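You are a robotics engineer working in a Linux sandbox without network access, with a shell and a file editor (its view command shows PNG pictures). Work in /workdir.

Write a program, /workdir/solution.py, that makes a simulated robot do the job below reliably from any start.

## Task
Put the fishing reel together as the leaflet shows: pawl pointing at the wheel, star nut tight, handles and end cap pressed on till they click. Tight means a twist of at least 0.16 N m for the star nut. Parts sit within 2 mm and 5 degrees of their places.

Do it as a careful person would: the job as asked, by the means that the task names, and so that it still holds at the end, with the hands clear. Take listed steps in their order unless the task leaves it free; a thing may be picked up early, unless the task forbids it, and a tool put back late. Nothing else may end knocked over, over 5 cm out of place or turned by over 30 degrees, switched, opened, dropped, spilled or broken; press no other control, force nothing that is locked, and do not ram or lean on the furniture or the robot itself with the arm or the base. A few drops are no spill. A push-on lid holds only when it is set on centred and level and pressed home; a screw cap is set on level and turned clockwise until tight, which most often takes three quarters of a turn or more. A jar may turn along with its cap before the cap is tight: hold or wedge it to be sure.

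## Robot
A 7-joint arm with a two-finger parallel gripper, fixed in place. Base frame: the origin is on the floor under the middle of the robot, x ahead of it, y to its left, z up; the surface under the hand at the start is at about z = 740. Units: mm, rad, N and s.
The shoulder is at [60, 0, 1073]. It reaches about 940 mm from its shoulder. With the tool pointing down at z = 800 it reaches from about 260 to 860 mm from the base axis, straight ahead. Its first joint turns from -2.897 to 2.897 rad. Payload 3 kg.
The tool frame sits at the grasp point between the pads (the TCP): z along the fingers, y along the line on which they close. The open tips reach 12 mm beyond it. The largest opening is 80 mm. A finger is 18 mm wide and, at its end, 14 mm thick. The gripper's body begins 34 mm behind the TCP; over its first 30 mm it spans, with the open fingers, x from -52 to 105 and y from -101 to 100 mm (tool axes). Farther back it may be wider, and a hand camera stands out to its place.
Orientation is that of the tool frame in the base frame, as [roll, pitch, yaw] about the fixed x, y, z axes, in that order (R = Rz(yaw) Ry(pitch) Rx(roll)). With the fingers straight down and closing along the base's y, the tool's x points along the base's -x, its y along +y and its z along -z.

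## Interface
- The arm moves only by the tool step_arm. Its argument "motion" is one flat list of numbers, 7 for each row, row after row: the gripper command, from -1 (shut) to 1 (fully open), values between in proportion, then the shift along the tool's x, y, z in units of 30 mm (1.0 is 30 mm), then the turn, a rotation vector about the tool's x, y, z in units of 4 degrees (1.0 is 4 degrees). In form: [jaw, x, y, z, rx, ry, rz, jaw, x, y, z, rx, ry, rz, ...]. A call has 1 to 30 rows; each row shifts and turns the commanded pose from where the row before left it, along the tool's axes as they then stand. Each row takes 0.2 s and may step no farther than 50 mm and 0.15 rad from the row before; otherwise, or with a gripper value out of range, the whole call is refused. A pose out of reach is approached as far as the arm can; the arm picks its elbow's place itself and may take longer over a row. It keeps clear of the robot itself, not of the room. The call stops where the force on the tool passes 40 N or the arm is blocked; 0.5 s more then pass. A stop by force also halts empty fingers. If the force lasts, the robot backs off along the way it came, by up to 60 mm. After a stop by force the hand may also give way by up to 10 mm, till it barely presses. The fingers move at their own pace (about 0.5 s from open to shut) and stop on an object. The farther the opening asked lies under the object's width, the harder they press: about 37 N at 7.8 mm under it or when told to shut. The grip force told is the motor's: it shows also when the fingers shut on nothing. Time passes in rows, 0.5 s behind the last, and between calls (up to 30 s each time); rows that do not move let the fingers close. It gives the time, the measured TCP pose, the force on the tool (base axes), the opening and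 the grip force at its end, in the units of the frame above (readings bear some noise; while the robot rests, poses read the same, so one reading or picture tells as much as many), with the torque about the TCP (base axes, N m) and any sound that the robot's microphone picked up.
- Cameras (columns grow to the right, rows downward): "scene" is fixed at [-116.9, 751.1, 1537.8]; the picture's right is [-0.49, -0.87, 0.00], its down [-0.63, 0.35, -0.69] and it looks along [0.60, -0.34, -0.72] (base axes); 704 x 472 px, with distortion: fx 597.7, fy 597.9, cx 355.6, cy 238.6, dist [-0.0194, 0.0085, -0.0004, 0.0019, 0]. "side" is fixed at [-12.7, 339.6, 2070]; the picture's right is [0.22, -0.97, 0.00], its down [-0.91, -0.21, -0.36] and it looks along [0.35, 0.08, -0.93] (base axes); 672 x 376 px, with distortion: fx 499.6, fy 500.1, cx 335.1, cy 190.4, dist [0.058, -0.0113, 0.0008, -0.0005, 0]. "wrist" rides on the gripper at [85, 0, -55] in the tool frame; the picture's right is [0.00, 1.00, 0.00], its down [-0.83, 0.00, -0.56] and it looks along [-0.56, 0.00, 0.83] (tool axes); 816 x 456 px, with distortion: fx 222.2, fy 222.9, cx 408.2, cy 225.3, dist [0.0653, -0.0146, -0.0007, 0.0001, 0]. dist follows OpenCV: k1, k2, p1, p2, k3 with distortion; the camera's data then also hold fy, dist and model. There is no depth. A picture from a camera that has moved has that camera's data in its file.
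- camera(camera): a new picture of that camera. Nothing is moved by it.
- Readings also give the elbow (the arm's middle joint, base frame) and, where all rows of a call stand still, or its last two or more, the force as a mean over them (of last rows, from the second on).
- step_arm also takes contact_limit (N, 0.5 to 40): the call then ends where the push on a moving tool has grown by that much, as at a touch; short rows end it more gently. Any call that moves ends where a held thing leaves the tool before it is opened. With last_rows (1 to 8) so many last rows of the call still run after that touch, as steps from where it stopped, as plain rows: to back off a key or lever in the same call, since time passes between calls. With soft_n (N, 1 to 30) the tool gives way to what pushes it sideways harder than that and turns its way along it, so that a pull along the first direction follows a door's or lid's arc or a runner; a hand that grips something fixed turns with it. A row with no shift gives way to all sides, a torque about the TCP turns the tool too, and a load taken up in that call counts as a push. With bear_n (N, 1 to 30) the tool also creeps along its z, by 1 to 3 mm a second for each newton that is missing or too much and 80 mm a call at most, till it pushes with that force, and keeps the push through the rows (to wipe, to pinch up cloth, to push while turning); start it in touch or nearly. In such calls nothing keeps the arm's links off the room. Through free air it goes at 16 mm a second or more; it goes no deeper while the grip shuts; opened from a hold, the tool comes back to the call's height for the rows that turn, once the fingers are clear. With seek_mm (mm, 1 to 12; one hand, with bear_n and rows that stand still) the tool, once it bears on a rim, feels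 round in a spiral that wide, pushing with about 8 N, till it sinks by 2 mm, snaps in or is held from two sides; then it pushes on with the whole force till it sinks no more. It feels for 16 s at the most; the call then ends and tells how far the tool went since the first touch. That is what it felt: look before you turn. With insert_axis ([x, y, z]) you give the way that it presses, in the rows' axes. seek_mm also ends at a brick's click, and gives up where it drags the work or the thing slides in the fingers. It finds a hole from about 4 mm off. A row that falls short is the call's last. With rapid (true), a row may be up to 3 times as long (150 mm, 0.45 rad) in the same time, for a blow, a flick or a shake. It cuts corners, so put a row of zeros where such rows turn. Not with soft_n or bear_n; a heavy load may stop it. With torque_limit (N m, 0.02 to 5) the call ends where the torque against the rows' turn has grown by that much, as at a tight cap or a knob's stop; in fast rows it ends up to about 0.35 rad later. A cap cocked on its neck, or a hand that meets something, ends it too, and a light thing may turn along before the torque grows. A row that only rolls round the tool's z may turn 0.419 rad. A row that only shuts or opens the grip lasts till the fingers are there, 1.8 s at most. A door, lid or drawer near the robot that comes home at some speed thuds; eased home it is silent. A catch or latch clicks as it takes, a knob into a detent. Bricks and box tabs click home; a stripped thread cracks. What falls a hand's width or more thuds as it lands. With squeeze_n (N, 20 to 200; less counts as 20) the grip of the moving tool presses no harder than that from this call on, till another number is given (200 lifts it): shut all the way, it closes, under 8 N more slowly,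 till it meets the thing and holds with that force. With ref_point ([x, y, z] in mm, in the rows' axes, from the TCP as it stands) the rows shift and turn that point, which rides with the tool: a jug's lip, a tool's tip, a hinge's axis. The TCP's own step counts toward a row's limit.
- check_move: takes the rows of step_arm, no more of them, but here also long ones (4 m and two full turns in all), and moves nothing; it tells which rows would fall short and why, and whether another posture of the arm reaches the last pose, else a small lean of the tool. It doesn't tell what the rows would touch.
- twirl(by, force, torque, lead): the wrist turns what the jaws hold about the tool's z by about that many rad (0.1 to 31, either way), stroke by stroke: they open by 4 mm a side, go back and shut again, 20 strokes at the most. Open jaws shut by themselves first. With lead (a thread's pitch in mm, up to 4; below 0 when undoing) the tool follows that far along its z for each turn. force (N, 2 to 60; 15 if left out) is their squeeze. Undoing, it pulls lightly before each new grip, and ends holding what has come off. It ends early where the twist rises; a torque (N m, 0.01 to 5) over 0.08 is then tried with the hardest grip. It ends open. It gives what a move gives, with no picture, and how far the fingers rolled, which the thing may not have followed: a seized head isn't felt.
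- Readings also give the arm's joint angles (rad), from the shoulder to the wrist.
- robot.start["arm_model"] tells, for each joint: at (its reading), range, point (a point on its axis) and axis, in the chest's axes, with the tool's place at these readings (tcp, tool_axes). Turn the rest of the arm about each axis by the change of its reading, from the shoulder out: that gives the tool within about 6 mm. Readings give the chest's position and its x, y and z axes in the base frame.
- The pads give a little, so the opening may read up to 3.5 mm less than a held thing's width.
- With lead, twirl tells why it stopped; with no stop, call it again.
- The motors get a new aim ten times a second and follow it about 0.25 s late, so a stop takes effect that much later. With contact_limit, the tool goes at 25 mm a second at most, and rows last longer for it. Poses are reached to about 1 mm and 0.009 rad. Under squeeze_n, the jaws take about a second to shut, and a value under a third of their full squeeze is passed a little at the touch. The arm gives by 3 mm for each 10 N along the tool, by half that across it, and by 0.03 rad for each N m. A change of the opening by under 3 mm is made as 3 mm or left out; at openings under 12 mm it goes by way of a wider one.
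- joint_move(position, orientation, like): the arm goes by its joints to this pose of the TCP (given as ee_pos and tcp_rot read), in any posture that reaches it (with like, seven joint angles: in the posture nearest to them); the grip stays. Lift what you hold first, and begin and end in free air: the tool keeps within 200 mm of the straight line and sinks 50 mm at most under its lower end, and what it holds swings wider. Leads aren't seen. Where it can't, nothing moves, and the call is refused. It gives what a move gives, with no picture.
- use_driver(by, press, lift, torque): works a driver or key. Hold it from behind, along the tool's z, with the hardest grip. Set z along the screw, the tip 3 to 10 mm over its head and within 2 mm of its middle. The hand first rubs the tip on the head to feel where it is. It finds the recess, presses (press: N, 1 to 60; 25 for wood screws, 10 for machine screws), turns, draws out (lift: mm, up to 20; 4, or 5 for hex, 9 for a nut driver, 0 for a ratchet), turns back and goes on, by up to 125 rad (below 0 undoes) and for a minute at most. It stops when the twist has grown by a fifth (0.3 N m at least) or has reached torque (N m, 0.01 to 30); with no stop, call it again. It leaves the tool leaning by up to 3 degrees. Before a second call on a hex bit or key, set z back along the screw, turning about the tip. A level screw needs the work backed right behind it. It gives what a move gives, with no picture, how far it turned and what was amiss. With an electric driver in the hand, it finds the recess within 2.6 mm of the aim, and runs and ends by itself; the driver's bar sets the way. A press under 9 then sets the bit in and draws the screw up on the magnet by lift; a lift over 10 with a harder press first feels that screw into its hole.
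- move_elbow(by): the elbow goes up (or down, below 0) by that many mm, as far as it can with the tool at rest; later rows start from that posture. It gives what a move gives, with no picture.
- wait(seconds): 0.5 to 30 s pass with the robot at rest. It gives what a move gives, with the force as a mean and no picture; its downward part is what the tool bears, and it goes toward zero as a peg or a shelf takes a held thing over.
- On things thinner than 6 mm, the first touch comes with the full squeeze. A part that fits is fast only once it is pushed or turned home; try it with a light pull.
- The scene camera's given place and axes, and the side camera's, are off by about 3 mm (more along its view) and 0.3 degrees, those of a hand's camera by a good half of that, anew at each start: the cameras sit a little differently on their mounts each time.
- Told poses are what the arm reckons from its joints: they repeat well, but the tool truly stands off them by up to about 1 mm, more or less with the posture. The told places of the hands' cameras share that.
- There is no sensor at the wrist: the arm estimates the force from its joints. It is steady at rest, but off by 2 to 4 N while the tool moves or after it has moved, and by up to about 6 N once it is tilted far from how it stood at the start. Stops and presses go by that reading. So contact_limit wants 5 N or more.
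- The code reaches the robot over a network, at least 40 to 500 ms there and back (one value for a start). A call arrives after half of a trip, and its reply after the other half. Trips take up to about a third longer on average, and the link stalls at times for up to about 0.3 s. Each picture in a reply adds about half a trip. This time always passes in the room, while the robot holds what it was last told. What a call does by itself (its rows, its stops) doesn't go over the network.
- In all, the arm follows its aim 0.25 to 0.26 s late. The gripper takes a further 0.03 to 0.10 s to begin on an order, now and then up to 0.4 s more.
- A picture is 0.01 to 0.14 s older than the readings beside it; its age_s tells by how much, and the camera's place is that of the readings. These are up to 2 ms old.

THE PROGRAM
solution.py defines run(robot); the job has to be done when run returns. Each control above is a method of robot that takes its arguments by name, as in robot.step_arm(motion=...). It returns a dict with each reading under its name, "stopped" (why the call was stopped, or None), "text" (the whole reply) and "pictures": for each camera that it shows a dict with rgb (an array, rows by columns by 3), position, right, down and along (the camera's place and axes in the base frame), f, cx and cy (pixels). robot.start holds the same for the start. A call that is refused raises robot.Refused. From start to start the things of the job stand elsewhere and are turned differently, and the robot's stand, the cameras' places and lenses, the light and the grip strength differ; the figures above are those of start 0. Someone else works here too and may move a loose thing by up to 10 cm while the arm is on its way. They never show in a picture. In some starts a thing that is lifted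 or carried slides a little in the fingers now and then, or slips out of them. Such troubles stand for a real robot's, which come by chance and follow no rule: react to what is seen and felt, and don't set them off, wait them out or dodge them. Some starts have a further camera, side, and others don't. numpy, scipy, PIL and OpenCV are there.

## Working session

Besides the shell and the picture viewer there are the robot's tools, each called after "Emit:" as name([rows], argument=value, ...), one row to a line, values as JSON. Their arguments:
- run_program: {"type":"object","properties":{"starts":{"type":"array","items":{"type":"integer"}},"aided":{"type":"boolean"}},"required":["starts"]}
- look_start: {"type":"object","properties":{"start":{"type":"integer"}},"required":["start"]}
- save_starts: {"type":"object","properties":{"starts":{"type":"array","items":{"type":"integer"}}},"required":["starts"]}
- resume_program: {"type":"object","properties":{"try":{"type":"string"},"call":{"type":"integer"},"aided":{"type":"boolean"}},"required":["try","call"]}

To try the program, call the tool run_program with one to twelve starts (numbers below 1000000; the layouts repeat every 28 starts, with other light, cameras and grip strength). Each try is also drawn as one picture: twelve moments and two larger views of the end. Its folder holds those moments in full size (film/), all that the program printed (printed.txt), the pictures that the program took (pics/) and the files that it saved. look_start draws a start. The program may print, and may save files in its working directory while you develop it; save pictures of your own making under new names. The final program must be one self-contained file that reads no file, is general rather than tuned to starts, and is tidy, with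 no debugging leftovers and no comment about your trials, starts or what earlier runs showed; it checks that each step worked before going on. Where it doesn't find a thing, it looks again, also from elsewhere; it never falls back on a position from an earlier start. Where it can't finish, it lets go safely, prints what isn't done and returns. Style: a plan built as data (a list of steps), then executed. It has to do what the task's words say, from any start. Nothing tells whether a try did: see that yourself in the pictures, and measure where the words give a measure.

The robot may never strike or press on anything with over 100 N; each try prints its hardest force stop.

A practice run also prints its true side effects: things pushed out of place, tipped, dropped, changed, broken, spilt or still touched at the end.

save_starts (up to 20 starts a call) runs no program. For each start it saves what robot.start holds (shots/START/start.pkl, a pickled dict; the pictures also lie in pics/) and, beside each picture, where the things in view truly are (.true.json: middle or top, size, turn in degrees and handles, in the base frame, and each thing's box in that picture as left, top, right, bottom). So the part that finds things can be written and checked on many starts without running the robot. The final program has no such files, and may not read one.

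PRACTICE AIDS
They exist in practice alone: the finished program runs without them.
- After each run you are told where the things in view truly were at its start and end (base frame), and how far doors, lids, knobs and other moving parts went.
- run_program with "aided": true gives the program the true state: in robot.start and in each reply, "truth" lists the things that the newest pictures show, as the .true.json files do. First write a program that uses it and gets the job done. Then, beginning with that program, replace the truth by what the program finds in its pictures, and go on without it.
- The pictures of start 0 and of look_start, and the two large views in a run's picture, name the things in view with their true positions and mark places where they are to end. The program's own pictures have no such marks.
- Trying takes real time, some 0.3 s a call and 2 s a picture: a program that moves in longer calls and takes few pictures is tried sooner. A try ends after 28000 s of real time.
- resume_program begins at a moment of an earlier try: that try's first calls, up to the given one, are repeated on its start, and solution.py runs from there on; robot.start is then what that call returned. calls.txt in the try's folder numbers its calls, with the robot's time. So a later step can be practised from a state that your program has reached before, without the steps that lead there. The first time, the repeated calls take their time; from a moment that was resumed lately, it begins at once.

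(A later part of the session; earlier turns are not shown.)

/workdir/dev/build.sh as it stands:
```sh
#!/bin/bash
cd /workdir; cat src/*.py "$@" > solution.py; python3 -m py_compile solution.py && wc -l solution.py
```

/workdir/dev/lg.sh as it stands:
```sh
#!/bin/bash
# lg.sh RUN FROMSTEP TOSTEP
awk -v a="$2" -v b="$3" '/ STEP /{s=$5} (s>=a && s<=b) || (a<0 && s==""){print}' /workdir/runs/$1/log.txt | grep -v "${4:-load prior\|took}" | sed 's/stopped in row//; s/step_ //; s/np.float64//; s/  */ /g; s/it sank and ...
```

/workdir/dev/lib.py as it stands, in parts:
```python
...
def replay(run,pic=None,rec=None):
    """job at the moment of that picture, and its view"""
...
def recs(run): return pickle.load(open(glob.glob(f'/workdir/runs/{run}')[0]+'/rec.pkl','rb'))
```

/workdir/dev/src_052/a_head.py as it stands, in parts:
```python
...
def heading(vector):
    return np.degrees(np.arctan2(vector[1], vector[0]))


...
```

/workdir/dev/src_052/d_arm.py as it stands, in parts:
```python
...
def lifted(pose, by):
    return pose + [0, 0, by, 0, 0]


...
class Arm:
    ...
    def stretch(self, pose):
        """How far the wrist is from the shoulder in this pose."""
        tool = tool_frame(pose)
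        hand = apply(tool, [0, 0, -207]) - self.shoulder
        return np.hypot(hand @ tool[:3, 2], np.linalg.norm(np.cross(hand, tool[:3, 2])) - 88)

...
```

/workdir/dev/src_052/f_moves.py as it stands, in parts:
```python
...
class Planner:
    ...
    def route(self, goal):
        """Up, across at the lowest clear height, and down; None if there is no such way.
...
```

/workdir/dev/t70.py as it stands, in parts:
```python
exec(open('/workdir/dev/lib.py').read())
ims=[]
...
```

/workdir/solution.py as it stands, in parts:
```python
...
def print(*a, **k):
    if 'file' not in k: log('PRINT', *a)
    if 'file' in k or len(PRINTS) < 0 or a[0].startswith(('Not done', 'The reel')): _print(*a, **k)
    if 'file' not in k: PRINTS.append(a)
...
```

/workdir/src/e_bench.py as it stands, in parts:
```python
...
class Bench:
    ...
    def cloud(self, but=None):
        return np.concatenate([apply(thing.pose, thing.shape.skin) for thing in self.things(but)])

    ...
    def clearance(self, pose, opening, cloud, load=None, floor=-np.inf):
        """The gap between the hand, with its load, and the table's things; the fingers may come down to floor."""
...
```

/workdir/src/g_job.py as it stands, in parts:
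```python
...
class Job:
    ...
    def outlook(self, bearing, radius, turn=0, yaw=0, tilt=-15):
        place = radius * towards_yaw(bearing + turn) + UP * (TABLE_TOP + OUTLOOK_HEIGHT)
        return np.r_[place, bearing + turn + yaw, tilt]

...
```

Emit:
run_program(starts=[167,168,169,170,171,172,173,174,175,176,177,178], aided=false)

```text
start 167: the program ran to its end; ended at 825 s after 413 calls; force stops 0; side effects: none; picture: runs/053_start167/film.png
truly, at the start (base frame, mm): toothed click wheel middle [645.0, 200.0, 745.0], turned 18.0 degrees; ball bearing middle [740.0, 240.0, 759.0], turned -90.0 degrees; wooden spool middle [747.0, -220.0, 763.0], turned 58.0 degrees; ball bearing middle [740.0, 140.0, 759.0], turned -90.0 degrees; leather drag washer middle [740.0, 190.0, 757.0], turned -90.0 degrees; black drag collar middle [437.0, 178.0, 744.0], turned 38.0 degrees; red pawl middle [506.0, 68.0, 746.0], turned 111.0 degrees; star nut middle [646.0, 119.0, 746.0], turned 0.0 degrees; brass end cap middle [574.0, -88.0, 749.0], turned -52.0 degrees; cream handle middle [561.0, -232.0, 751.0], turned 12.0 degrees; cream handle middle [493.0, -254.0, 751.0], turned -177.0 degrees
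truly, at the end (base frame, mm): toothed click wheel middle [700.0, -30.0, 785.0], turned -13.0 degrees; ball bearing middle [700.0, -30.0, 794.0], turned -131.0 degrees; wooden spool middle [700.0, -31.0, 818.0], turned 91.0 degrees; ball bearing middle [700.0, -30.0, 839.0], turned -120.0 degrees; leather drag washer middle [700.0, -30.0, 845.0], turned -23.0 degrees; black drag collar middle [700.0, -29.0, 851.0], turned 25.0 degrees; red pawl middle [700.0, -65.0, 782.0], turned -89.0 degrees; star nut middle [700.0, -30.0, 862.0], turned 50.0 degrees; brass end cap middle [700.0, -30.0, 880.0], turned -57.0 degrees; cream handle middle [701.0, -85.0, 840.0], turned -138.0 degrees; cream handle middle [700.0, 23.0, 840.0], turned 121.0 degrees
The reel is put together.
clock 824.7 real 947 cpu 70

start 168: the program ran to its end; ended at 766 s after 440 calls; force stops 0; side effects: none; picture: runs/053_start168/film.png
truly, at the start (base frame, mm): toothed click wheel middle [344.0, 559.0, 745.0], turned 113.0 degrees; ball bearing middle [354.0, 764.0, 759.0], turned -45.0 degrees; wooden spool middle [682.0, 402.0, 763.0], turned -46.0 degrees; ball bearing middle [424.0, 693.0, 759.0], turned -45.0 degrees; leather drag washer middle [393.0, 733.0, 757.0], turned -39.0 degrees; black drag collar middle [328.0, 401.0, 744.0], turned -135.0 degrees; red pawl middle [312.0, 633.0, 746.0], turned -130.0 degrees; star nut middle [196.0, 414.0, 746.0], turned 111.0 degrees; brass end cap middle [496.0, 296.0, 749.0], turned -105.0 degrees; cream handle middle [615.0, 274.0, 751.0], turned 30.0 degrees; cream handle middle [453.0, 209.0, 751.0], turned 105.0 degrees
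truly, at the end (base frame, mm): toothed click wheel middle [517.0, 544.0, 785.0], turned 120.0 degrees; ball bearing middle [517.0, 544.0, 794.0], turned -72.0 degrees; wooden spool middle [516.0, 544.0, 818.0], turned -46.0 degrees; ball bearing middle [516.0, 545.0, 839.0], turned -75.0 degrees; leather drag washer middle [516.0, 544.0, 845.0], turned -57.0 degrees; black drag collar middle [516.0, 545.0, 851.0], turned -131.0 degrees; red pawl middle [541.0, 520.0, 782.0], turned -48.0 degrees; star nut middle [516.0, 544.0, 863.0], turned 110.0 degrees; brass end cap middle [516.0, 544.0, 880.0], turned -96.0 degrees; cream handle middle [479.0, 583.0, 840.0], turned 171.0 degrees; cream handle middle [554.0, 505.0, 840.0], turned -81.0 degrees
The reel is put together.
clock 766.2 real 919 cpu 61

start 169: the program ran to its end; ended at 737 s after 389 calls; force stops 0; side effects: none; picture: runs/053_start169/film.png
truly, at the start (base frame, mm): toothed click wheel middle [569.0, 392.0, 745.0], turned -112.0 degrees; ball bearing middle [690.0, 490.0, 759.0], turned -90.0 degrees; wooden spool middle [725.0, -114.0, 763.0], turned 103.0 degrees; ball bearing middle [690.0, 390.0, 759.0], turned -90.0 degrees; leather drag washer middle [706.0, 441.0, 757.0], turned -90.0 degrees; black drag collar middle [482.0, 523.0, 744.0], turned 165.0 degrees; red pawl middle [498.0, 398.0, 746.0], turned -152.0 degrees; star nut middle [575.0, 467.0, 746.0], turned -7.0 degrees; brass end cap middle [555.0, 48.0, 749.0], turned 21.0 degrees; cream handle middle [474.0, 4.0, 751.0], turned 88.0 degrees; cream handle middle [422.0, 36.0, 751.0], turned -161.0 degrees
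truly, at the end (base frame, mm): toothed click wheel middle [650.0, 220.0, 785.0], turned -137.0 degrees; ball bearing middle [650.0, 220.0, 839.0], turned -103.0 degrees; wooden spool middle [650.0, 220.0, 818.0], turned 88.0 degrees; ball bearing middle [650.0, 220.0, 794.0], turned -100.0 degrees; leather drag washer middle [650.0, 221.0, 845.0], turned -103.0 degrees; black drag collar middle [650.0, 221.0, 851.0], turned 137.0 degrees; red pawl middle [649.0, 185.0, 782.0], turned -89.0 degrees; star nut middle [650.0, 220.0, 863.0], turned -40.0 degrees; brass end cap middle [650.0, 220.0, 880.0], turned 26.0 degrees; cream handle middle [652.0, 274.0, 839.0], turned 120.0 degrees; cream handle middle [648.0, 166.0, 840.0], turned -122.0 degrees
The reel is put together.
clock 736.7 real 933 cpu 62

start 170: the program ran to its end; ended at 783 s after 375 calls; force stops 0; side effects: none; picture: runs/053_start170/film.png
truly, at the start (base frame, mm): toothed click wheel middle [421.0, 534.0, 745.0], turned 89.0 degrees; ball bearing middle [424.0, 693.0, 759.0], turned -45.0 degrees; wooden spool middle [774.0, 266.0, 763.0], turned 158.0 degrees; ball bearing middle [495.0, 622.0, 759.0], turned -45.0 degrees; leather drag washer middle [459.0, 665.0, 756.0], turned -54.0 degrees; black drag collar middle [346.0, 466.0, 744.0], turned -167.0 degrees; red pawl middle [517.0, 362.0, 746.0], turned 91.0 degrees; star nut middle [296.0, 533.0, 746.0], turned -22.0 degrees; brass end cap middle [415.0, 398.0, 749.0], turned -11.0 degrees; cream handle middle [460.0, 260.0, 751.0], turned 120.0 degrees; cream handle middle [559.0, 146.0, 751.0], turned 87.0 degrees
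truly, at the end (base frame, mm): toothed click wheel middle [587.0, 473.0, 785.0], turned 68.0 degrees; ball bearing middle [587.0, 474.0, 794.0], turned -96.0 degrees; wooden spool middle [588.0, 474.0, 817.0], turned 134.0 degrees; ball bearing middle [587.0, 474.0, 839.0], turned -79.0 degrees; leather drag washer middle [586.0, 474.0, 845.0], turned -146.0 degrees; black drag collar middle [587.0, 474.0, 851.0], turned -171.0 degrees; red pawl middle [612.0, 449.0, 782.0], turned -43.0 degrees; star nut middle [587.0, 474.0, 863.0], turned -20.0 degrees; brass end cap middle [587.0, 474.0, 880.0], turned -17.0 degrees; cream handle middle [625.0, 435.0, 840.0], turned -81.0 degrees; cream handle middle [550.0, 513.0, 840.0], turned 172.0 degrees
The reel is put together.
clock 782.8 real 872 cpu 58

start 171: the program ran to its end; ended at 816 s after 382 calls; force stops 0; side effects: none; picture: runs/053_start171/film.png
truly, at the start (base frame, mm): toothed click wheel middle [566.0, 31.0, 745.0], turned 7.0 degrees; ball bearing middle [740.0, 240.0, 759.0], turned -90.0 degrees; wooden spool middle [756.0, -323.0, 763.0], turned 166.0 degrees; ball bearing middle [740.0, 140.0, 759.0], turned -90.0 degrees; leather drag washer middle [746.0, 195.0, 757.0], turned -101.0 degrees; black drag collar middle [562.0, 130.0, 744.0], turned -153.0 degrees; red pawl middle [500.0, 43.0, 746.0], turned 41.0 degrees; star nut middle [361.0, 62.0, 746.0], turned 89.0 degrees; brass end cap middle [434.0, -184.0, 749.0], turned 21.0 degrees; cream handle middle [521.0, -292.0, 751.0], turned -142.0 degrees; cream handle middle [611.0, -357.0, 751.0], turned 102.0 degrees
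truly, at the end (base frame, mm): toothed click wheel middle [700.0, -30.0, 785.0], turned -8.0 degrees; ball bearing middle [700.0, -30.0, 839.0], turned -106.0 degrees; wooden spool middle [700.0, -30.0, 818.0], turned -91.0 degrees; ball bearing middle [700.0, -30.0, 794.0], turned -104.0 degrees; leather drag washer middle [700.0, -30.0, 845.0], turned 169.0 degrees; black drag collar middle [700.0, -29.0, 851.0], turned -153.0 degrees; red pawl middle [700.0, -65.0, 782.0], turned -89.0 degrees; star nut middle [700.0, -30.0, 862.0], turned 60.0 degrees; brass end cap middle [700.0, -30.0, 880.0], turned 26.0 degrees; cream handle middle [702.0, 24.0, 840.0], turned 121.0 degrees; cream handle middle [699.0, -84.0, 840.0], turned -122.0 degrees
The reel is put together.
clock 816.0 real 907 cpu 55

start 172: the program ran to its end; ended at 766 s after 421 calls; force stops 0; side effects: none; picture: runs/053_start172/film.png
truly, at the start (base frame, mm): toothed click wheel middle [340.0, 649.0, 745.0], turned -111.0 degrees; ball bearing middle [354.0, 764.0, 759.0], turned -45.0 degrees; wooden spool middle [697.0, 450.0, 763.0], turned -59.0 degrees; ball bearing middle [424.0, 693.0, 759.0], turned -45.0 degrees; leather drag washer middle [397.0, 734.0, 757.0], turned -41.0 degrees; black drag collar middle [342.0, 471.0, 744.0], turned 96.0 degrees; red pawl middle [278.0, 437.0, 746.0], turned 71.0 degrees; star nut middle [253.0, 808.0, 746.0], turned 146.0 degrees; brass end cap middle [566.0, 338.0, 749.0], turned 167.0 degrees; cream handle middle [482.0, 247.0, 751.0], turned 77.0 degrees; cream handle middle [614.0, 366.0, 751.0], turned 128.0 degrees
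truly, at the end (base frame, mm): toothed click wheel middle [516.0, 545.0, 785.0], turned -93.0 degrees; ball bearing middle [516.0, 544.0, 839.0], turned -58.0 degrees; wooden spool middle [516.0, 544.0, 817.0], turned -46.0 degrees; ball bearing middle [516.0, 545.0, 794.0], turned -52.0 degrees; leather drag washer middle [516.0, 544.0, 845.0], turned -58.0 degrees; black drag collar middle [516.0, 544.0, 851.0], turned 96.0 degrees; red pawl middle [541.0, 520.0, 782.0], turned -45.0 degrees; star nut middle [516.0, 544.0, 862.0], turned 110.0 degrees; brass end cap middle [516.0, 544.0, 880.0], turned 177.0 degrees; cream handle middle [553.0, 505.0, 840.0], turned -100.0 degrees; cream handle middle [479.0, 583.0, 840.0], turned 171.0 degrees
The reel is put together.
clock 765.9 real 907 cpu 59

start 173: the program ran to its end; ended at 709 s after 413 calls; force stops 0; side effects: none; picture: runs/053_start173/film.png
truly, at the start (base frame, mm): toothed click wheel middle [712.0, 249.0, 745.0], turned -58.0 degrees; ball bearing middle [790.0, 390.0, 759.0], turned -90.0 degrees; wooden spool middle [783.0, -123.0, 763.0], turned -175.0 degrees; ball bearing middle [790.0, 290.0, 759.0], turned -90.0 degrees; leather drag washer middle [790.0, 340.0, 757.0], turned -90.0 degrees; black drag collar middle [610.0, 175.0, 744.0], turned 147.0 degrees; red pawl middle [577.0, 258.0, 746.0], turned -164.0 degrees; star nut middle [617.0, 316.0, 746.0], turned -18.0 degrees; brass end cap middle [583.0, -6.0, 749.0], turned 164.0 degrees; cream handle middle [627.0, -19.0, 751.0], turned -106.0 degrees; cream handle middle [479.0, -52.0, 751.0], turned -136.0 degrees
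truly, at the end (base frame, mm): toothed click wheel middle [750.0, 120.0, 785.0], turned -124.0 degrees; ball bearing middle [750.0, 120.0, 839.0], turned -124.0 degrees; wooden spool middle [750.0, 119.0, 818.0], turned -90.0 degrees; ball bearing middle [750.0, 120.0, 794.0], turned -140.0 degrees; leather drag washer middle [750.0, 121.0, 845.0], turned -94.0 degrees; black drag collar middle [750.0, 120.0, 851.0], turned 158.0 degrees; red pawl middle [750.0, 85.0, 782.0], turned -91.0 degrees; star nut middle [750.0, 120.0, 863.0], turned -50.0 degrees; brass end cap middle [750.0, 120.0, 880.0], turned 174.0 degrees; cream handle middle [750.0, 173.0, 840.0], turned 98.0 degrees; cream handle middle [750.0, 65.0, 840.0], turned -144.0 degrees
The reel is put together.
clock 709.2 real 800 cpu 59

start 174: the program ran to its end; ended at 695 s after 393 calls; force stops 0; side effects: none; picture: runs/053_start174/film.png
truly, at the start (base frame, mm): toothed click wheel middle [420.0, 573.0, 745.0], turned 75.0 degrees; ball bearing middle [424.0, 693.0, 759.0], turned -45.0 degrees; wooden spool middle [725.0, 328.0, 763.0], turned 126.0 degrees; ball bearing middle [495.0, 622.0, 759.0], turned -45.0 degrees; leather drag washer middle [472.0, 663.0, 757.0], turned -43.0 degrees; black drag collar middle [341.0, 625.0, 744.0], turned 9.0 degrees; red pawl middle [432.0, 289.0, 746.0], turned -110.0 degrees; star nut middle [291.0, 416.0, 746.0], turned 5.0 degrees; brass end cap middle [507.0, 359.0, 749.0], turned 166.0 degrees; cream handle middle [553.0, 188.0, 751.0], turned -106.0 degrees; cream handle middle [615.0, 211.0, 751.0], turned 96.0 degrees
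truly, at the end (base frame, mm): toothed click wheel middle [587.0, 474.0, 785.0], turned 55.0 degrees; ball bearing middle [587.0, 474.0, 839.0], turned -66.0 degrees; wooden spool middle [587.0, 474.0, 818.0], turned 136.0 degrees; ball bearing middle [587.0, 474.0, 794.0], turned -65.0 degrees; leather drag washer middle [587.0, 474.0, 845.0], turned -92.0 degrees; black drag collar middle [587.0, 474.0, 851.0], turned -12.0 degrees; red pawl middle [612.0, 449.0, 782.0], turned -44.0 degrees; star nut middle [587.0, 474.0, 863.0], turned -20.0 degrees; brass end cap middle [587.0, 474.0, 880.0], turned 161.0 degrees; cream handle middle [626.0, 437.0, 840.0], turned -72.0 degrees; cream handle middle [548.0, 511.0, 840.0], turned 173.0 degrees
The reel is put together.
clock 694.5 real 836 cpu 56

start 175: the program ran to its end; ended at 696 s after 377 calls; force stops 0; side effects: none; picture: runs/053_start175/film.png
truly, at the start (base frame, mm): toothed click wheel middle [505.0, 292.0, 745.0], turned -128.0 degrees; ball bearing middle [690.0, 390.0, 759.0], turned -90.0 degrees; wooden spool middle [382.0, 97.0, 763.0], turned -165.0 degrees; ball bearing middle [690.0, 290.0, 759.0], turned -90.0 degrees; leather drag washer middle [694.0, 342.0, 757.0], turned -91.0 degrees; black drag collar middle [572.0, 448.0, 744.0], turned 72.0 degrees; red pawl middle [413.0, 265.0, 746.0], turned 153.0 degrees; star nut middle [413.0, 448.0, 746.0], turned -64.0 degrees; brass end cap middle [513.0, -28.0, 749.0], turned -14.0 degrees; cream handle middle [541.0, -177.0, 751.0], turned -9.0 degrees; cream handle middle [658.0, -159.0, 751.0], turned -18.0 degrees
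truly, at the end (base frame, mm): toothed click wheel middle [650.0, 120.0, 785.0], turned -151.0 degrees; ball bearing middle [650.0, 120.0, 794.0], turned -120.0 degrees; wooden spool middle [650.0, 120.0, 818.0], turned -91.0 degrees; ball bearing middle [650.0, 120.0, 839.0], turned -111.0 degrees; leather drag washer middle [650.0, 120.0, 845.0], turned -96.0 degrees; black drag collar middle [650.0, 120.0, 851.0], turned 53.0 degrees; red pawl middle [650.0, 85.0, 782.0], turned -90.0 degrees; star nut middle [650.0, 120.0, 862.0], turned -110.0 degrees; brass end cap middle [650.0, 120.0, 880.0], turned -3.0 degrees; cream handle middle [649.0, 66.0, 840.0], turned -124.0 degrees; cream handle middle [651.0, 174.0, 840.0], turned 121.0 degrees
The reel is put together.
clock 696.0 real 833 cpu 58

start 176: the program ran to its end; ended at 836 s after 439 calls; force stops 0; side effects: none; picture: runs/053_start176/film.png
truly, at the start (base frame, mm): toothed click wheel middle [457.0, 555.0, 745.0], turned -169.0 degrees; ball bearing middle [424.0, 693.0, 759.0], turned -45.0 degrees; wooden spool middle [767.0, 353.0, 763.0], turned 82.0 degrees; ball bearing middle [495.0, 622.0, 759.0], turned -45.0 degrees; leather drag washer middle [461.0, 661.0, 757.0], turned -47.0 degrees; black drag collar middle [355.0, 699.0, 744.0], turned 169.0 degrees; red pawl middle [277.0, 493.0, 746.0], turned 64.0 degrees; star nut middle [363.0, 480.0, 746.0], turned 128.0 degrees; brass end cap middle [497.0, 240.0, 749.0], turned 84.0 degrees; cream handle middle [431.0, 307.0, 751.0], turned 99.0 degrees; cream handle middle [618.0, 288.0, 751.0], turned 60.0 degrees
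truly, at the end (base frame, mm): toothed click wheel middle [587.0, 473.0, 785.0], turned 174.0 degrees; ball bearing middle [587.0, 474.0, 839.0], turned -78.0 degrees; wooden spool middle [587.0, 474.0, 818.0], turned 135.0 degrees; ball bearing middle [587.0, 474.0, 794.0], turned -72.0 degrees; leather drag washer middle [586.0, 474.0, 844.0], turned -66.0 degrees; black drag collar middle [587.0, 474.0, 851.0], turned 180.0 degrees; star nut middle [587.0, 474.0, 863.0], turned 101.0 degrees; brass end cap middle [587.0, 474.0, 880.0], turned 99.0 degrees; cream handle middle [549.0, 511.0, 840.0], turned 15.0 degrees; cream handle middle [626.0, 436.0, 840.0], turned 78.0 degrees
The reel is put together.
clock 835.4 real 918 cpu 73

start 177: the program ran to its end; ended at 737 s after 368 calls; force stops 1, the hardest at 40 N; side effects: none; picture: runs/053_start177/film.png
truly, at the start (base frame, mm): toothed click wheel middle [521.0, 114.0, 745.0], turned -42.0 degrees; ball bearing middle [740.0, 290.0, 759.0], turned -90.0 degrees; wooden spool middle [739.0, -163.0, 763.0], turned -3.0 degrees; ball bearing middle [740.0, 190.0, 759.0], turned -90.0 degrees; leather drag washer middle [749.0, 238.0, 757.0], turned -81.0 degrees; black drag collar middle [673.0, 364.0, 744.0], turned 145.0 degrees; red pawl middle [457.0, 120.0, 746.0], turned 30.0 degrees; star nut middle [483.0, 197.0, 746.0], turned -103.0 degrees; brass end cap middle [614.0, -94.0, 749.0], turned -114.0 degrees; cream handle middle [478.0, -31.0, 751.0], turned 166.0 degrees; cream handle middle [582.0, -248.0, 751.0], turned 86.0 degrees
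truly, at the end (base frame, mm): toothed click wheel middle [700.0, 20.0, 785.0], turned -47.0 degrees; ball bearing middle [700.0, 20.0, 839.0], turned -92.0 degrees; wooden spool middle [700.0, 20.0, 818.0], turned -91.0 degrees; ball bearing middle [700.0, 20.0, 794.0], turned -121.0 degrees; leather drag washer middle [700.0, 21.0, 845.0], turned -92.0 degrees; black drag collar middle [700.0, 20.0, 851.0], turned 112.0 degrees; red pawl middle [700.0, -14.0, 782.0], turned -90.0 degrees; star nut middle [700.0, 20.0, 862.0], turned -111.0 degrees; brass end cap middle [700.0, 20.0, 880.0], turned -148.0 degrees; cream handle middle [699.0, -34.0, 840.0], turned -121.0 degrees; cream handle middle [701.0, 74.0, 840.0], turned 118.0 degrees
The reel is put together.
clock 736.7 real 843 cpu 60

start 178: the program ran to its end; ended at 758 s after 420 calls; force stops 0; side effects: none; picture: runs/053_start178/film.png
truly, at the start (base frame, mm): toothed click wheel middle [311.0, 676.0, 745.0], turned 19.0 degrees; ball bearing middle [318.0, 799.0, 759.0], turned -45.0 degrees; wooden spool middle [709.0, 411.0, 763.0], turned 17.0 degrees; ball bearing middle [389.0, 728.0, 759.0], turned -45.0 degrees; leather drag washer middle [357.0, 766.0, 757.0], turned -42.0 degrees; black drag collar middle [253.0, 750.0, 744.0], turned 61.0 degrees; red pawl middle [319.0, 611.0, 746.0], turned 44.0 degrees; star nut middle [229.0, 625.0, 746.0], turned 27.0 degrees; brass end cap middle [573.0, 478.0, 749.0], turned -123.0 degrees; cream handle middle [496.0, 359.0, 751.0], turned 140.0 degrees; cream handle middle [551.0, 274.0, 751.0], turned -158.0 degrees
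truly, at the end (base frame, mm): toothed click wheel middle [481.0, 579.0, 785.0], turned -6.0 degrees; ball bearing middle [481.0, 580.0, 794.0], turned -70.0 degrees; wooden spool middle [481.0, 580.0, 818.0], turned -44.0 degrees; ball bearing middle [481.0, 580.0, 839.0], turned -72.0 degrees; leather drag washer middle [480.0, 580.0, 845.0], turned -56.0 degrees; black drag collar middle [480.0, 580.0, 851.0], turned 34.0 degrees; red pawl middle [505.0, 555.0, 782.0], turned -44.0 degrees; star nut middle [481.0, 580.0, 863.0], turned -5.0 degrees; brass end cap middle [481.0, 580.0, 880.0], turned 152.0 degrees; cream handle middle [520.0, 542.0, 840.0], turned -49.0 degrees; cream handle middle [443.0, 617.0, 840.0], turned 174.0 degrees
The reel is put together.
clock 757.8 real 941 cpu 65
```

```bash
cd /workdir && cat dev/sum.sh; dev/sum.sh 053; grep -n "pawl" runs/053_start176/log.txt | head -40; ls runs/053_start176 runs/053_start176/film
```

```text
#!/bin/bash
# sum.sh RUN : drops, setbacks and force stops of each start
for d in /workdir/runs/$1_*; do echo "== ${d##*start} $(tail -1 $d/log.txt | cut -c1-70)"; grep -E "STEP|DROPPED|PRINT|passed its|unwind" $d/log.txt | sed 's/np.float64//; s/  */ /g' | awk '/ STEP /{if(o)print "  s" s, t0 "-" $3, o; s=$5;t0=$3;o="";next} /DROPPED/{sub(/.*DROPPED /,""); gsub(/\.[0-9]*/,""); sub(/\[[^\]]*\]/,""); o=o " DROP " $0 ";";next} /passed its/{o=o " FORCE;";next} /unwind/{o=o " UNWIND;"; next} /put together|Not done/{next} {sub(/.*: /,""); sub(/^the /,""); o=o " " substr($0,1,22) ";"} END{if(o)print "  s" s, t0 "-" $3, o}' | cut -c1-${W:-200}; done
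== 167 413 p66 825s PRINT The reel is put together.
  s5 297s-369s  washer slipped out of ;
== 168 440 p73 766s PRINT The reel is put together.
== 169 389 p65 737s PRINT The reel is put together.
== 170 375 p62 783s PRINT The reel is put together.
== 171 382 p62 816s PRINT The reel is put together.
== 172 421 p69 766s PRINT The reel is put together.
== 173 413 p68 709s PRINT The reel is put together.
== 174 393 p63 694s PRINT The reel is put together.
== 175 377 p64 696s PRINT The reel is put together.
  s2 103s-177s  UNWIND;
== 176 439 p74 835s PRINT The reel is put together.
  s8 565s-694s  handle slipped out of ;
== 177 368 p62 737s PRINT The reel is put together.
  s4 247s-308s  FORCE;
== 178 420 p69 758s PRINT The reel is put together.
1: 20 p7 27s   sight {'spool': [-1], ' wheel': [-1], 'pawl': [-1], 'earing': [-1, -1], 'washer': [-1], 'collar': [-1], 'ar nut': [-1], 'handle': [-1, -1, -1], 'nd cap': [-1]}
2: 20 p7 27s survey base [588.5 474.1 740. ] 45.0 leaflet [155.    9.5   0. ] {'spool': 1, ' wheel': 1, 'pawl': 1, 'earing': 2, 'washer': 1, 'collar': 1, 'ar nut': 1, 'handle': 3, 'nd cap': 1} cam [0.1 0.6 2.3]
17: 42 p11 76s STEP 1 pawl on the pawl pin
19: 46 p12 86s   measure pawl 1 0.8 [275.9 493.3 746. ] lean 0
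runs/053_start176:
calls.txt
film
film.png
log.txt
pics
printed.txt
rec.pkl
solution.py

runs/053_start176/film:
00_0s.png
01_27s.png
02_64s.png
03_103s.png
04_134s.png
05_168s.png
06_214s.png
07_267s.png
08_334s.png
09_564s.png
10_700s.png
11_836s.png
```

View /workdir/runs/053_start176/film.png

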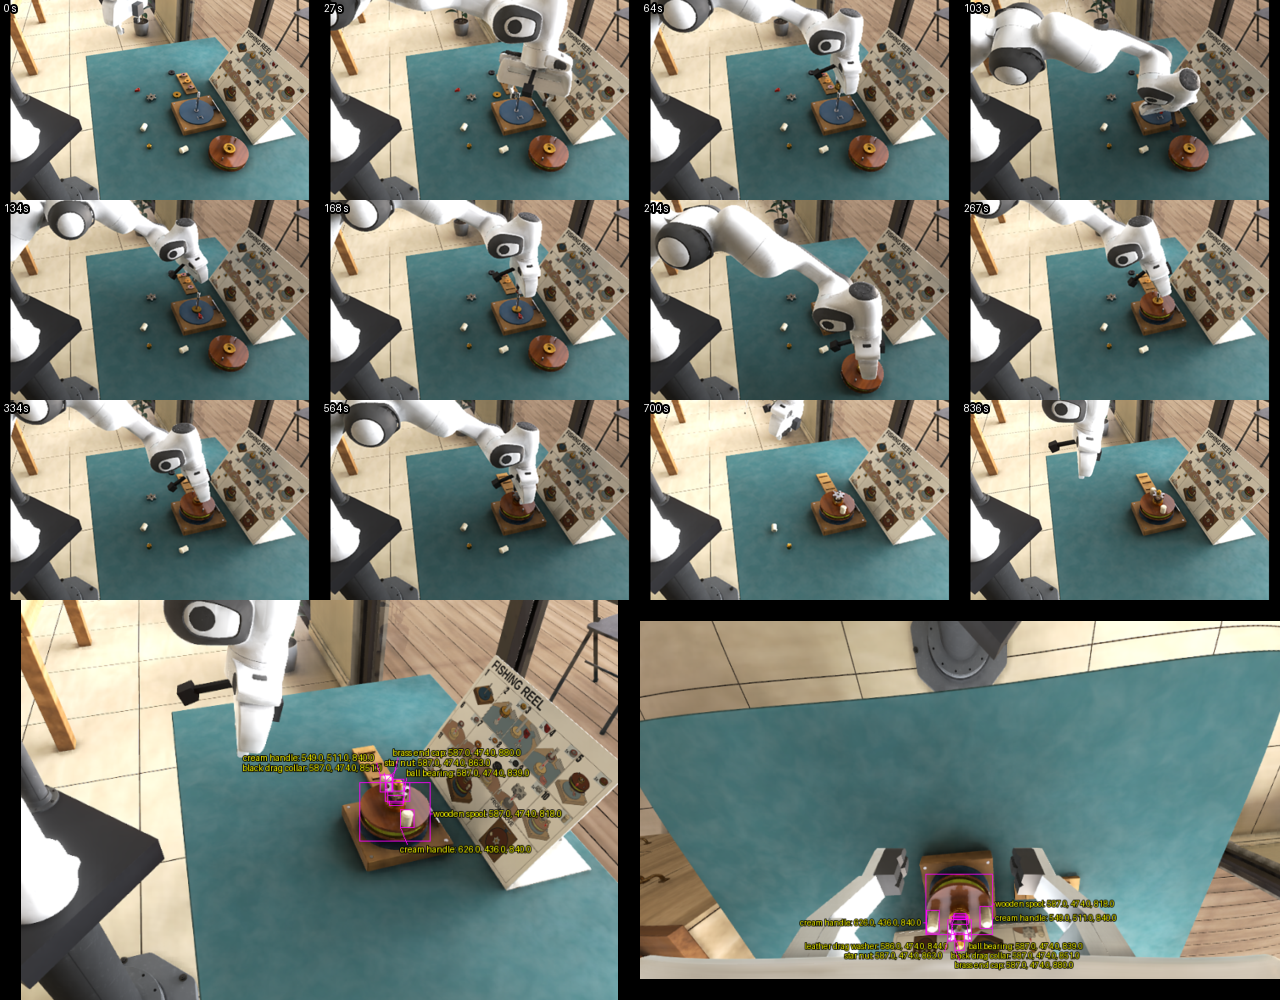

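```bash
cd /workdir && W=150 dev/lg.sh 053_start176 1 2 | head -20; W=170 dev/lg.sh 053_start177 4 5 | tail -16; dev/build.sh; python3 -m pyflakes solution.py 2>&1 | head; awk 'length>130{c++} length>120{d++} END{print c, d}' solution.py; awk '{print length}' solution.py | sort -n | tail -5; python3 - <<'E'
import ast,re,collections
s=open('/workdir/solution.py').read(); t=ast.parse(s)
names=[n.name for n in ast.walk(t) if isinstance(n,(ast.FunctionDef,ast.ClassDef))]
for n in ast.walk(t):
    if isinstance(n,ast.Assign):
        for x in ast.walk(n.targets[0]):
            if isinstance(x,ast.Name): names.append(x.id)
            if isinstance(x,ast.Attribute): names.append(x.attr)
print([n for n in set(names) if len(re.findall(r'\b'+n+r'\b',s))<2])
print(re.findall(r'.*\b(?:open\(|truth|trial|debug|pickle|start \d|run \d).*',s))
E
```

```text
 42 p11 76s STEP 1 pawl on the pawl pin
 43 p11 76s plan grasp [279.6 498. 758.8 243.5 28. ] (True,)
 46 p12 86s measure pawl 1 0.8 [275.9 493.3 746. ] lean 0
 47 p12 86s plan grasp [278.8 499.1 759.5 243.7 28. ] (True,)
 54 p12 96s plan mounting [617.6 444. 795.3 135.5 27.8] 
 56 p13 103s load [0.57, 0.52] [ 9.1 -0.5 17.9] [613.3 448.2 813.2] lean 0
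 56 p13 103s base [587.6 474.4 740. ] 45.0
 61 p13 111s [617.6 443.8 796.2] F [-0.4 0.7 1.8] w 13.5 3: TOUCH 
 62 p14 111s load [0.67, 0.67] [ 8.8 -1.1 17.5] [613.1 449.4 782.6] lean 0
 62 p14 111s release [ 0.9 0.1 -8.9]
 65 p15 114s base [587.3 474.5 740. ] 44.6
 65 p15 114s inspect 0.73 0.8 [612.3 449.9 782.2] lean 1
 76 p16 127s base [587.1 474.6 740. ] 44.6
 76 p16 127s inspect 0.76 0.8 [612.4 450.2 782.3] lean 1
 76 p16 127s STEP 2 bearing on the spindle
 77 p16 127s plan grasp [495.4 621.9 768.1 60. 12. ] (True,)
 79 p17 134s measure bearing 1 0.94 [496. 622.5 759. ] lean 0
 80 p17 134s plan grasp [496. 622.5 769. 60. 12. ] (True,)
 87 p17 144s plan mounting [586.8 474.3 849. 40. 11.9] 
 89 p18 148s load [0.91, 0.9] [ 2.5 0. 13.6] [587.9 474.1 906.3] lean 0
177 p29 305s [702.7 19.3 854.7] F [-2.6 0.1 23.4] w 14.4 
178 p29 306s [702.7 19.3 854.7] F [-4.2 0.1 27.4] w 14.4 
179 p29 307s [702.7 19.3 854.6] F [-6. 0. 31.5] w 14.4 
180 p29 308s [701.8 18.8 855.4] F [ 1.3 -0.6 0. ] w 14.4 2: the force on the tool passed its limit at 40 N (the readings are from after the stop) 
180 p29 308s pressed -0.4
180 p29 308s STEP 5 washer on the spindle
181 p29 308s plan grasp [749.1 237.8 765.1 15. 0. ] (True,)
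183 p30 313s measure washer 1 0.81 [750.2 238.4 757. ] lean 0
184 p30 313s plan grasp [750.2 238.4 765. 15. 0. ] (True,)
191 p30 324s plan mounting [700. 19.3 853.5 10. -0. ] 
193 p31 327s load [0.63, 0.64] [-0.9 0.4 9.9] [701.1 19.6 905. ] lean 0
193 p31 327s base [700.7 19.4 740. ] 0.1
198 p32 337s load [0.42, 0.44] [-0.9 -0.1 10.1] [701.3 19. 844.5] lean 0
198 p32 337s release [ 0.6 -0.4 -37.5]
201 p33 340s base [700.6 19.4 740. ] 0.1
201 p33 340s inspect 0.6 -1.0 [700.6 19.4 844. ] lean 0
1892 solution.py
python3.13: No module named pyflakes
16 62
135
135
135
137
144
['__str__', 'run']
[]
```

```bash
cd /workdir && awk 'length>120{print FILENAME":"FNR": "length": "$0}' src/*.py | sed 's#src/##'
```

```text
a_head.py:134: 125:             self.drums.append((np.array([*at, bottom], float), radius, (top_radius - radius) / (top - bottom), top - bottom))
b_models.py:43: 129:     shape.loop(level(outline, 11.6)).loop(level(outline, 0)).rings(11.6, 3.45).rings(0, 3.45).line((20.4, 0, 0), (20.4, 0, 11.6))
b_models.py:83: 124:     return knob_shape(Shape(), (0, 0), 0).paint(CREAM, [(0, y, z) for y in (-5, 0, 5) for z in (7, 13, 19, 25)], circle(27))
b_models.py:174: 123:     grip_period: the turn from one way of gripping it to the next. leans: in which it may rest, on its side or its head."""
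c_vision.py:64: 122:         shown = [mean - np.multiply.outer(np.clip(mean[0] - reddest, 0, 0.3), [1, 0, 0]) for mean in np.atleast_2d(means)]
c_vision.py:210: 121:         images = [self.likeness(colour, apply(poses[0], inside)[:, 2].mean()) for colour, inside, _ in kind.shape.paints]
c_vision.py:214: 131:             score = np.prod([np.maximum(self.response(image, apply(pose, inside)[:, :2], apply(turn, level(outside, 0))[:, :2]), 0)
d_arm.py:104: 121:         """Notes a reply; tells whether the call ran to its end. After a slip the fingers open, lest they hold a post."""
d_arm.py:123: 123:         return len(rows) <= 30 and 'every row is in reach' in self.robot.check_move(motion=np.ravel(rows).tolist())['text']
d_arm.py:142: 124:         self.send(self.rows([self.tool]) * 3, bear_n=LIGHT_TOUCH, seek_mm=4, insert_axis=(-UP @ self.tool[:3, :3]).tolist())
d_arm.py:147: 125:         self.send(self.rows([frame(way) @ self.tool], 3), bear_n=LIGHT_TOUCH, insert_axis=(-UP @ self.tool[:3, :3]).tolist())
d_arm.py:161: 135:         """Raises the elbow and, if there is a way, goes to a pose in a posture like that of the start. It needs free air all round."""
e_bench.py:54: 135:                 np.linalg.norm(other.middle(old) - kind.middle(thing)) > 16 and old.shape.gap(old.pose, kind.middle(thing)[None]) > 0)]
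e_bench.py:63: 123:         self.loose[kind].insert(0, Thing(kind.shape, frame((*place[:2], ground_height(place[None, :2], self.fixed())[0]))))
e_bench.py:75: 123:         self.loose[kind] = [other for other in self.loose[kind] if other is not thing and not self.is_on_base(kind, other)]
e_bench.py:91: 137:         """What a part may rest on: the fixed things, or after a fall also the spool and the other parts, if they are where they seem."""
e_bench.py:112: 132:             return np.percentile(gaps, 8) > -2.5 and len(feet) > 0 and cv2.pointPolygonTest(cv2.convexHull(feet), (0, 0), True) > -5
e_bench.py:123: 133:             gap = min(gap, load.shape.gap(tool @ load.pose, cloud), apply(tool @ load.pose, load.shape.skin)[:, 2].min() - TABLE_TOP)
e_bench.py:134: 127:         return np.array([min(np.min(np.linalg.norm(cloud[:, :2] - spot[:2], axis=1) - np.minimum(cloud[:, 2] - TABLE_TOP, 50)),
e_bench.py:179: 121:                 bench.leaflet = fit(search(LEAFLET.shape, [leaflet.pose], sideways, views), views, (3, 3, 0, 0, 0, 1))[0]
e_bench.py:205: 127:         """Measures the spool's turn by its pins and handles, the next of which may be on or not. Tells whether it was seen."""
e_bench.py:208: 126:         screens = [*self.in_hand(), *(bench.on_reel(step) for step in bench.home if step not in (*handles, bench.spool_step))]
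e_bench.py:211: 121:         marks = [marks_shape(covered) for covered in range(len(handles), min(len(handles) + (not self.arm.load), 2) + 1)]
e_bench.py:212: 122:         found, support = max((fit(search(shape, turned, shifts, [view], screens), [view], (0.5, 0.5, 0, 0, 0, 2), screens)
e_bench.py:223: 134:         views = [view for view in views[:-1] if np.linalg.norm(spot - view.eye) < 220 and view.sees(spot[None], screens)] + views[-1:]
e_bench.py:229: 133:             thing = search(kind.shape, [frame(middle, turn) @ frame(-middle) @ thing.pose for turn in turns], narrow, views, screens)
e_bench.py:248: 122:             others = [other for _, other in self.chart(views[-1:], spot, 150).find(kind, 2) if bench.is_free(kind, other)]
e_bench.py:257: 124:         thing = search(kind.shape, [held.pose], lattice(-1.5, 1.5, -3, 3, 0.5).reshape(-1, 2) @ axes.T[1:], [view], screens)
e_bench.py:264: 121:         if slid_support > support + 0.2 and colour_match(slid, view, screens) > 0.8 * colour_match(thing, view, screens):
e_bench.py:279: 121:         thing, support = fit(search(kind.shape, poses, shifts, [view], screens), [view], (0.2, 0.2, 2, 1, 1, 5), screens)
f_moves.py:26: 129:                 if all(arm.stretch(pose) < arm.FULL_STRETCH + 8 and self.bench.clearance(pose, arm.opening, cloud, arm.load) > 12
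f_moves.py:50: 121:         """The best pose in reach, or None. options: (cost, pose); rate gives a pose's further cost and its last form."""
f_moves.py:52: 125:         for cost, pose in sorted(((cost + self.effort(pose), pose) for cost, pose in options), key=lambda option: option[0]):
f_moves.py:69: 129:         return self.choose(options, lambda pose: (self.tightness(self.bench.clearance(pose, opening, cloud, floor=floor)), pose))
f_moves.py:108: 132:         options = [(abs(tilt) / 14 + abs(aside) / 3, np.r_[foot + aside * towards_yaw(yaw) + UP * (12 + abs(tilt) / 13), yaw, tilt])
f_moves.py:109: 127:                    for yaw in self.arm.yaws_at(foot, range(0, 360, 15)) for tilt in range(-42, 29, 14) for aside in (-5, 0, 5)]
f_moves.py:161: 124:         """A pose of the tool from which a spot is seen from close by; from another side, if the tool is over it already."""
f_moves.py:164: 135:         options = [(height / 40 + abs(tilt) / 15 + 4 * (over_it and abs(yaw - arm.pose[3]) < 45), np.r_[spot + UP * height, yaw, tilt])
f_moves.py:165: 129:                    for height in (45, 75, 110, 150) for tilt in (0, -25, 25) for yaw in arm.yaws_at(spot, np.arange(0, 360, 30))]
f_moves.py:179: 126:             kind.shape.gap(frame(gone * towards_yaw(yaw)) @ thing.pose, beside) > least for gone in range(5, length + 1, 5))])
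f_moves.py:188: 121:         """The tool's poses for taking a part that stands on its side by its faces, and for setting it on the rack's edge
f_moves.py:193: 122:         options = [(abs(tilt) / 10 + rise, np.r_[spot + UP * rise, yaw, tilt]) for tilt in (0, -20, 20) for rise in (0, 2)
f_moves.py:212: 122:         depth = -min(apply(laid, kind.shape.skin)[:, 2].min(), apply(tool, hand_shape(round(arm.width)).skin)[:, 2].min())
f_moves.py:216: 127:             again = np.r_[pose[:3], pose[3] + pointing, -35 if on_side else kind.tilts[1]] if on_side or kind is PAWL else pose
g_job.py:67: 125:             route = next((route for route in (self.planner.route(aloft), *outward) if route and arm.can_follow(route)), None)
g_job.py:79: 129:         """Pictures from those of the outlooks that are in reach. Till the table is known, the hand swings round high over it."""
g_job.py:83: 121:             swing = np.linspace(heading(arm.place), heading(pose), int(abs(heading(pose) - heading(arm.place)) / 50) + 2)
g_job.py:84: 128:             route = self.planner.route(pose) if self.bench.leaflet else [*(self.outlook(via, 470) for via in swing[1:-1]), pose]
g_job.py:118: 125:         """Sights all the parts that are still missing, in these views and from behind. Some are likely to be on the rack."""
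g_job.py:121: 144:         on_rack = [(LIKELY, kind, Thing(kind.shape, ridge)) for kind, ridge in zip((BEARING, WASHER, BEARING), bench.ridges()) if kind in kinds]
g_job.py:128: 130:         sightings = [(score, kind, thing) for kind in kinds for score, thing in chart.find(kind, 4) if bench.is_free(kind, thing)]
g_job.py:131: 134:         for spare, (score, kind, thing) in itertools.product((0, 1), sorted([*sightings, *hints], key=lambda sighting: -sighting[0])):
g_job.py:132: 127:             taken = any(old.shape.gap(old.pose, kind.middle(thing)[None]) < 4 for other in kinds for old in bench.loose[other])
g_job.py:137: 122:         """Where to look for a part next. Without a sighting, the table is looked over again, each time from elsewhere."""
g_job.py:151: 131:         """Ends with a part of this kind held so that it can be mounted. Where grasps keep failing, all parts are sought afresh."""
g_job.py:176: 122:         lie in any way: it is judged by all the views of it, and by one from another side where the first leaves doubt."""
g_job.py:251: 133:         self.set_down(self.needed(self.planner.parking(), f'laying the {arm.kind.name} down'), max(arm.kind.width, arm.width) + PLAY)
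g_job.py:283: 122:                 shut_in = self.planner.grasp(kind, thing, True) is None and self.planner.grasp(kind, thing, False) is None
g_job.py:307: 122:         """Lowers the held part onto its post and lets it go: once it is round the post, or will not lift off it again."""
g_job.py:369: 133:         """How far the spool is turned from its place. It is looked at from one side after the other, till two measurements agree."""
g_job.py:446: 131:         tight = any('rose to the torque' in arm.twirl(by=4 * np.pi, force=15, torque=NUT_TORQUE, lead=NUT_PITCH) for _ in range(5))
g_job.py:472: 130:             grasp = self.needed(self.planner.roomiest(options, arm.opening, bench.cloud(step), spot[2] - 12), 'turning the spool')
```

```bash
cd /workdir && tail -32 runs/050_start163/log.txt | cut -c1-190; export OMP_NUM_THREADS=1; python3 - <<'E'
exec(open('/workdir/dev/lib.py').read())
R=recs('050_start163'); print([(r['tag'],r['pic']) for r in R[-5:]])
j,v=replay('050_start163',rec=R[-1]); a=j.arm; print(a.pose,a.stretch(a.pose),a.opening)
g=j.outlook(heading(j.bench.base.place),470); print(g,a.stretch(g), j.planner.route(g))
for h in range(0,200,20):
    p=lifted(a.pose,h); print(h,round(a.stretch(p)),round(j.bench.clearance(p,a.opening,j.bench.cloud()),1))
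E
```

```text
654 p171 1198s   sight {'handle': [[1081.0, -456.0, 752.0], [1057.0, -461.0, 740.0]]}
654 p171 1198s   plan grasp None (True,)
654 p171 1198s   plan grasp None (False,)
654 p171 1198s   plan viewing None 
654 p171 1198s   plan grasp None (True,)
654 p171 1198s   plan grasp None (False,)
654 p171 1198s   plan viewing None 
655 p172 1198s   sight {'handle': [[1081.0, -457.0, 752.0], [1057.0, -461.0, 740.0]]}
655 p172 1198s   plan grasp None (True,)
655 p172 1198s   plan grasp None (False,)
655 p172 1198s   plan viewing None 
655 p172 1198s   plan grasp None (True,)
655 p172 1198s   plan grasp None (False,)
655 p172 1198s   plan viewing None 
656 p173 1198s   sight {'handle': [[1081.0, -456.0, 752.0], [1057.0, -461.0, 740.0]]}
656 p173 1198s   plan grasp None (True,)
656 p173 1198s   plan grasp None (False,)
656 p173 1198s   plan viewing None 
656 p173 1198s   plan grasp None (True,)
656 p173 1198s   plan grasp None (False,)
656 p173 1198s   plan viewing None 
656 p173 1198s PRINT handle on the left pin: no handle is seen
656 p173 1198s PRINT Stopped: Setback('gave up after 8 attempts')
656 p173 1198s PRINT withdrawing: there is no clear way
656 p173 1198s PRINT withdrawing: there is no clear way
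656 p173 1198s PRINT withdrawing: there is no clear way
656 p173 1198s PRINT withdrawing: there is no clear way
656 p173 1198s PRINT withdrawing: there is no clear way
656 p173 1198s PRINT withdrawing: there is no clear way
656 p173 1198s PRINT withdrawing: there is no clear way
656 p173 1198s PRINT withdrawing: there is no clear way
656 p173 1198s PRINT Not done: handle on the left pin, end cap on the spindle
[('look', 169), ('look', 170), ('look', 171), ('look', 172), ('look', 173)]
[ 855.9  -344.6   898.6   -29.67   24.81] 701.397287274902 33.0
[ 466.98  -53.23 1030.     -6.5   -15.  ] 419.4606725278069 None
0 701 15.1
20 701 20.3
40 701 26.7
60 702 31.4
80 703 37.9
100 705 40.0
120 708 40.0
140 711 40.0
160 714 40.0
180 718 40.0
```

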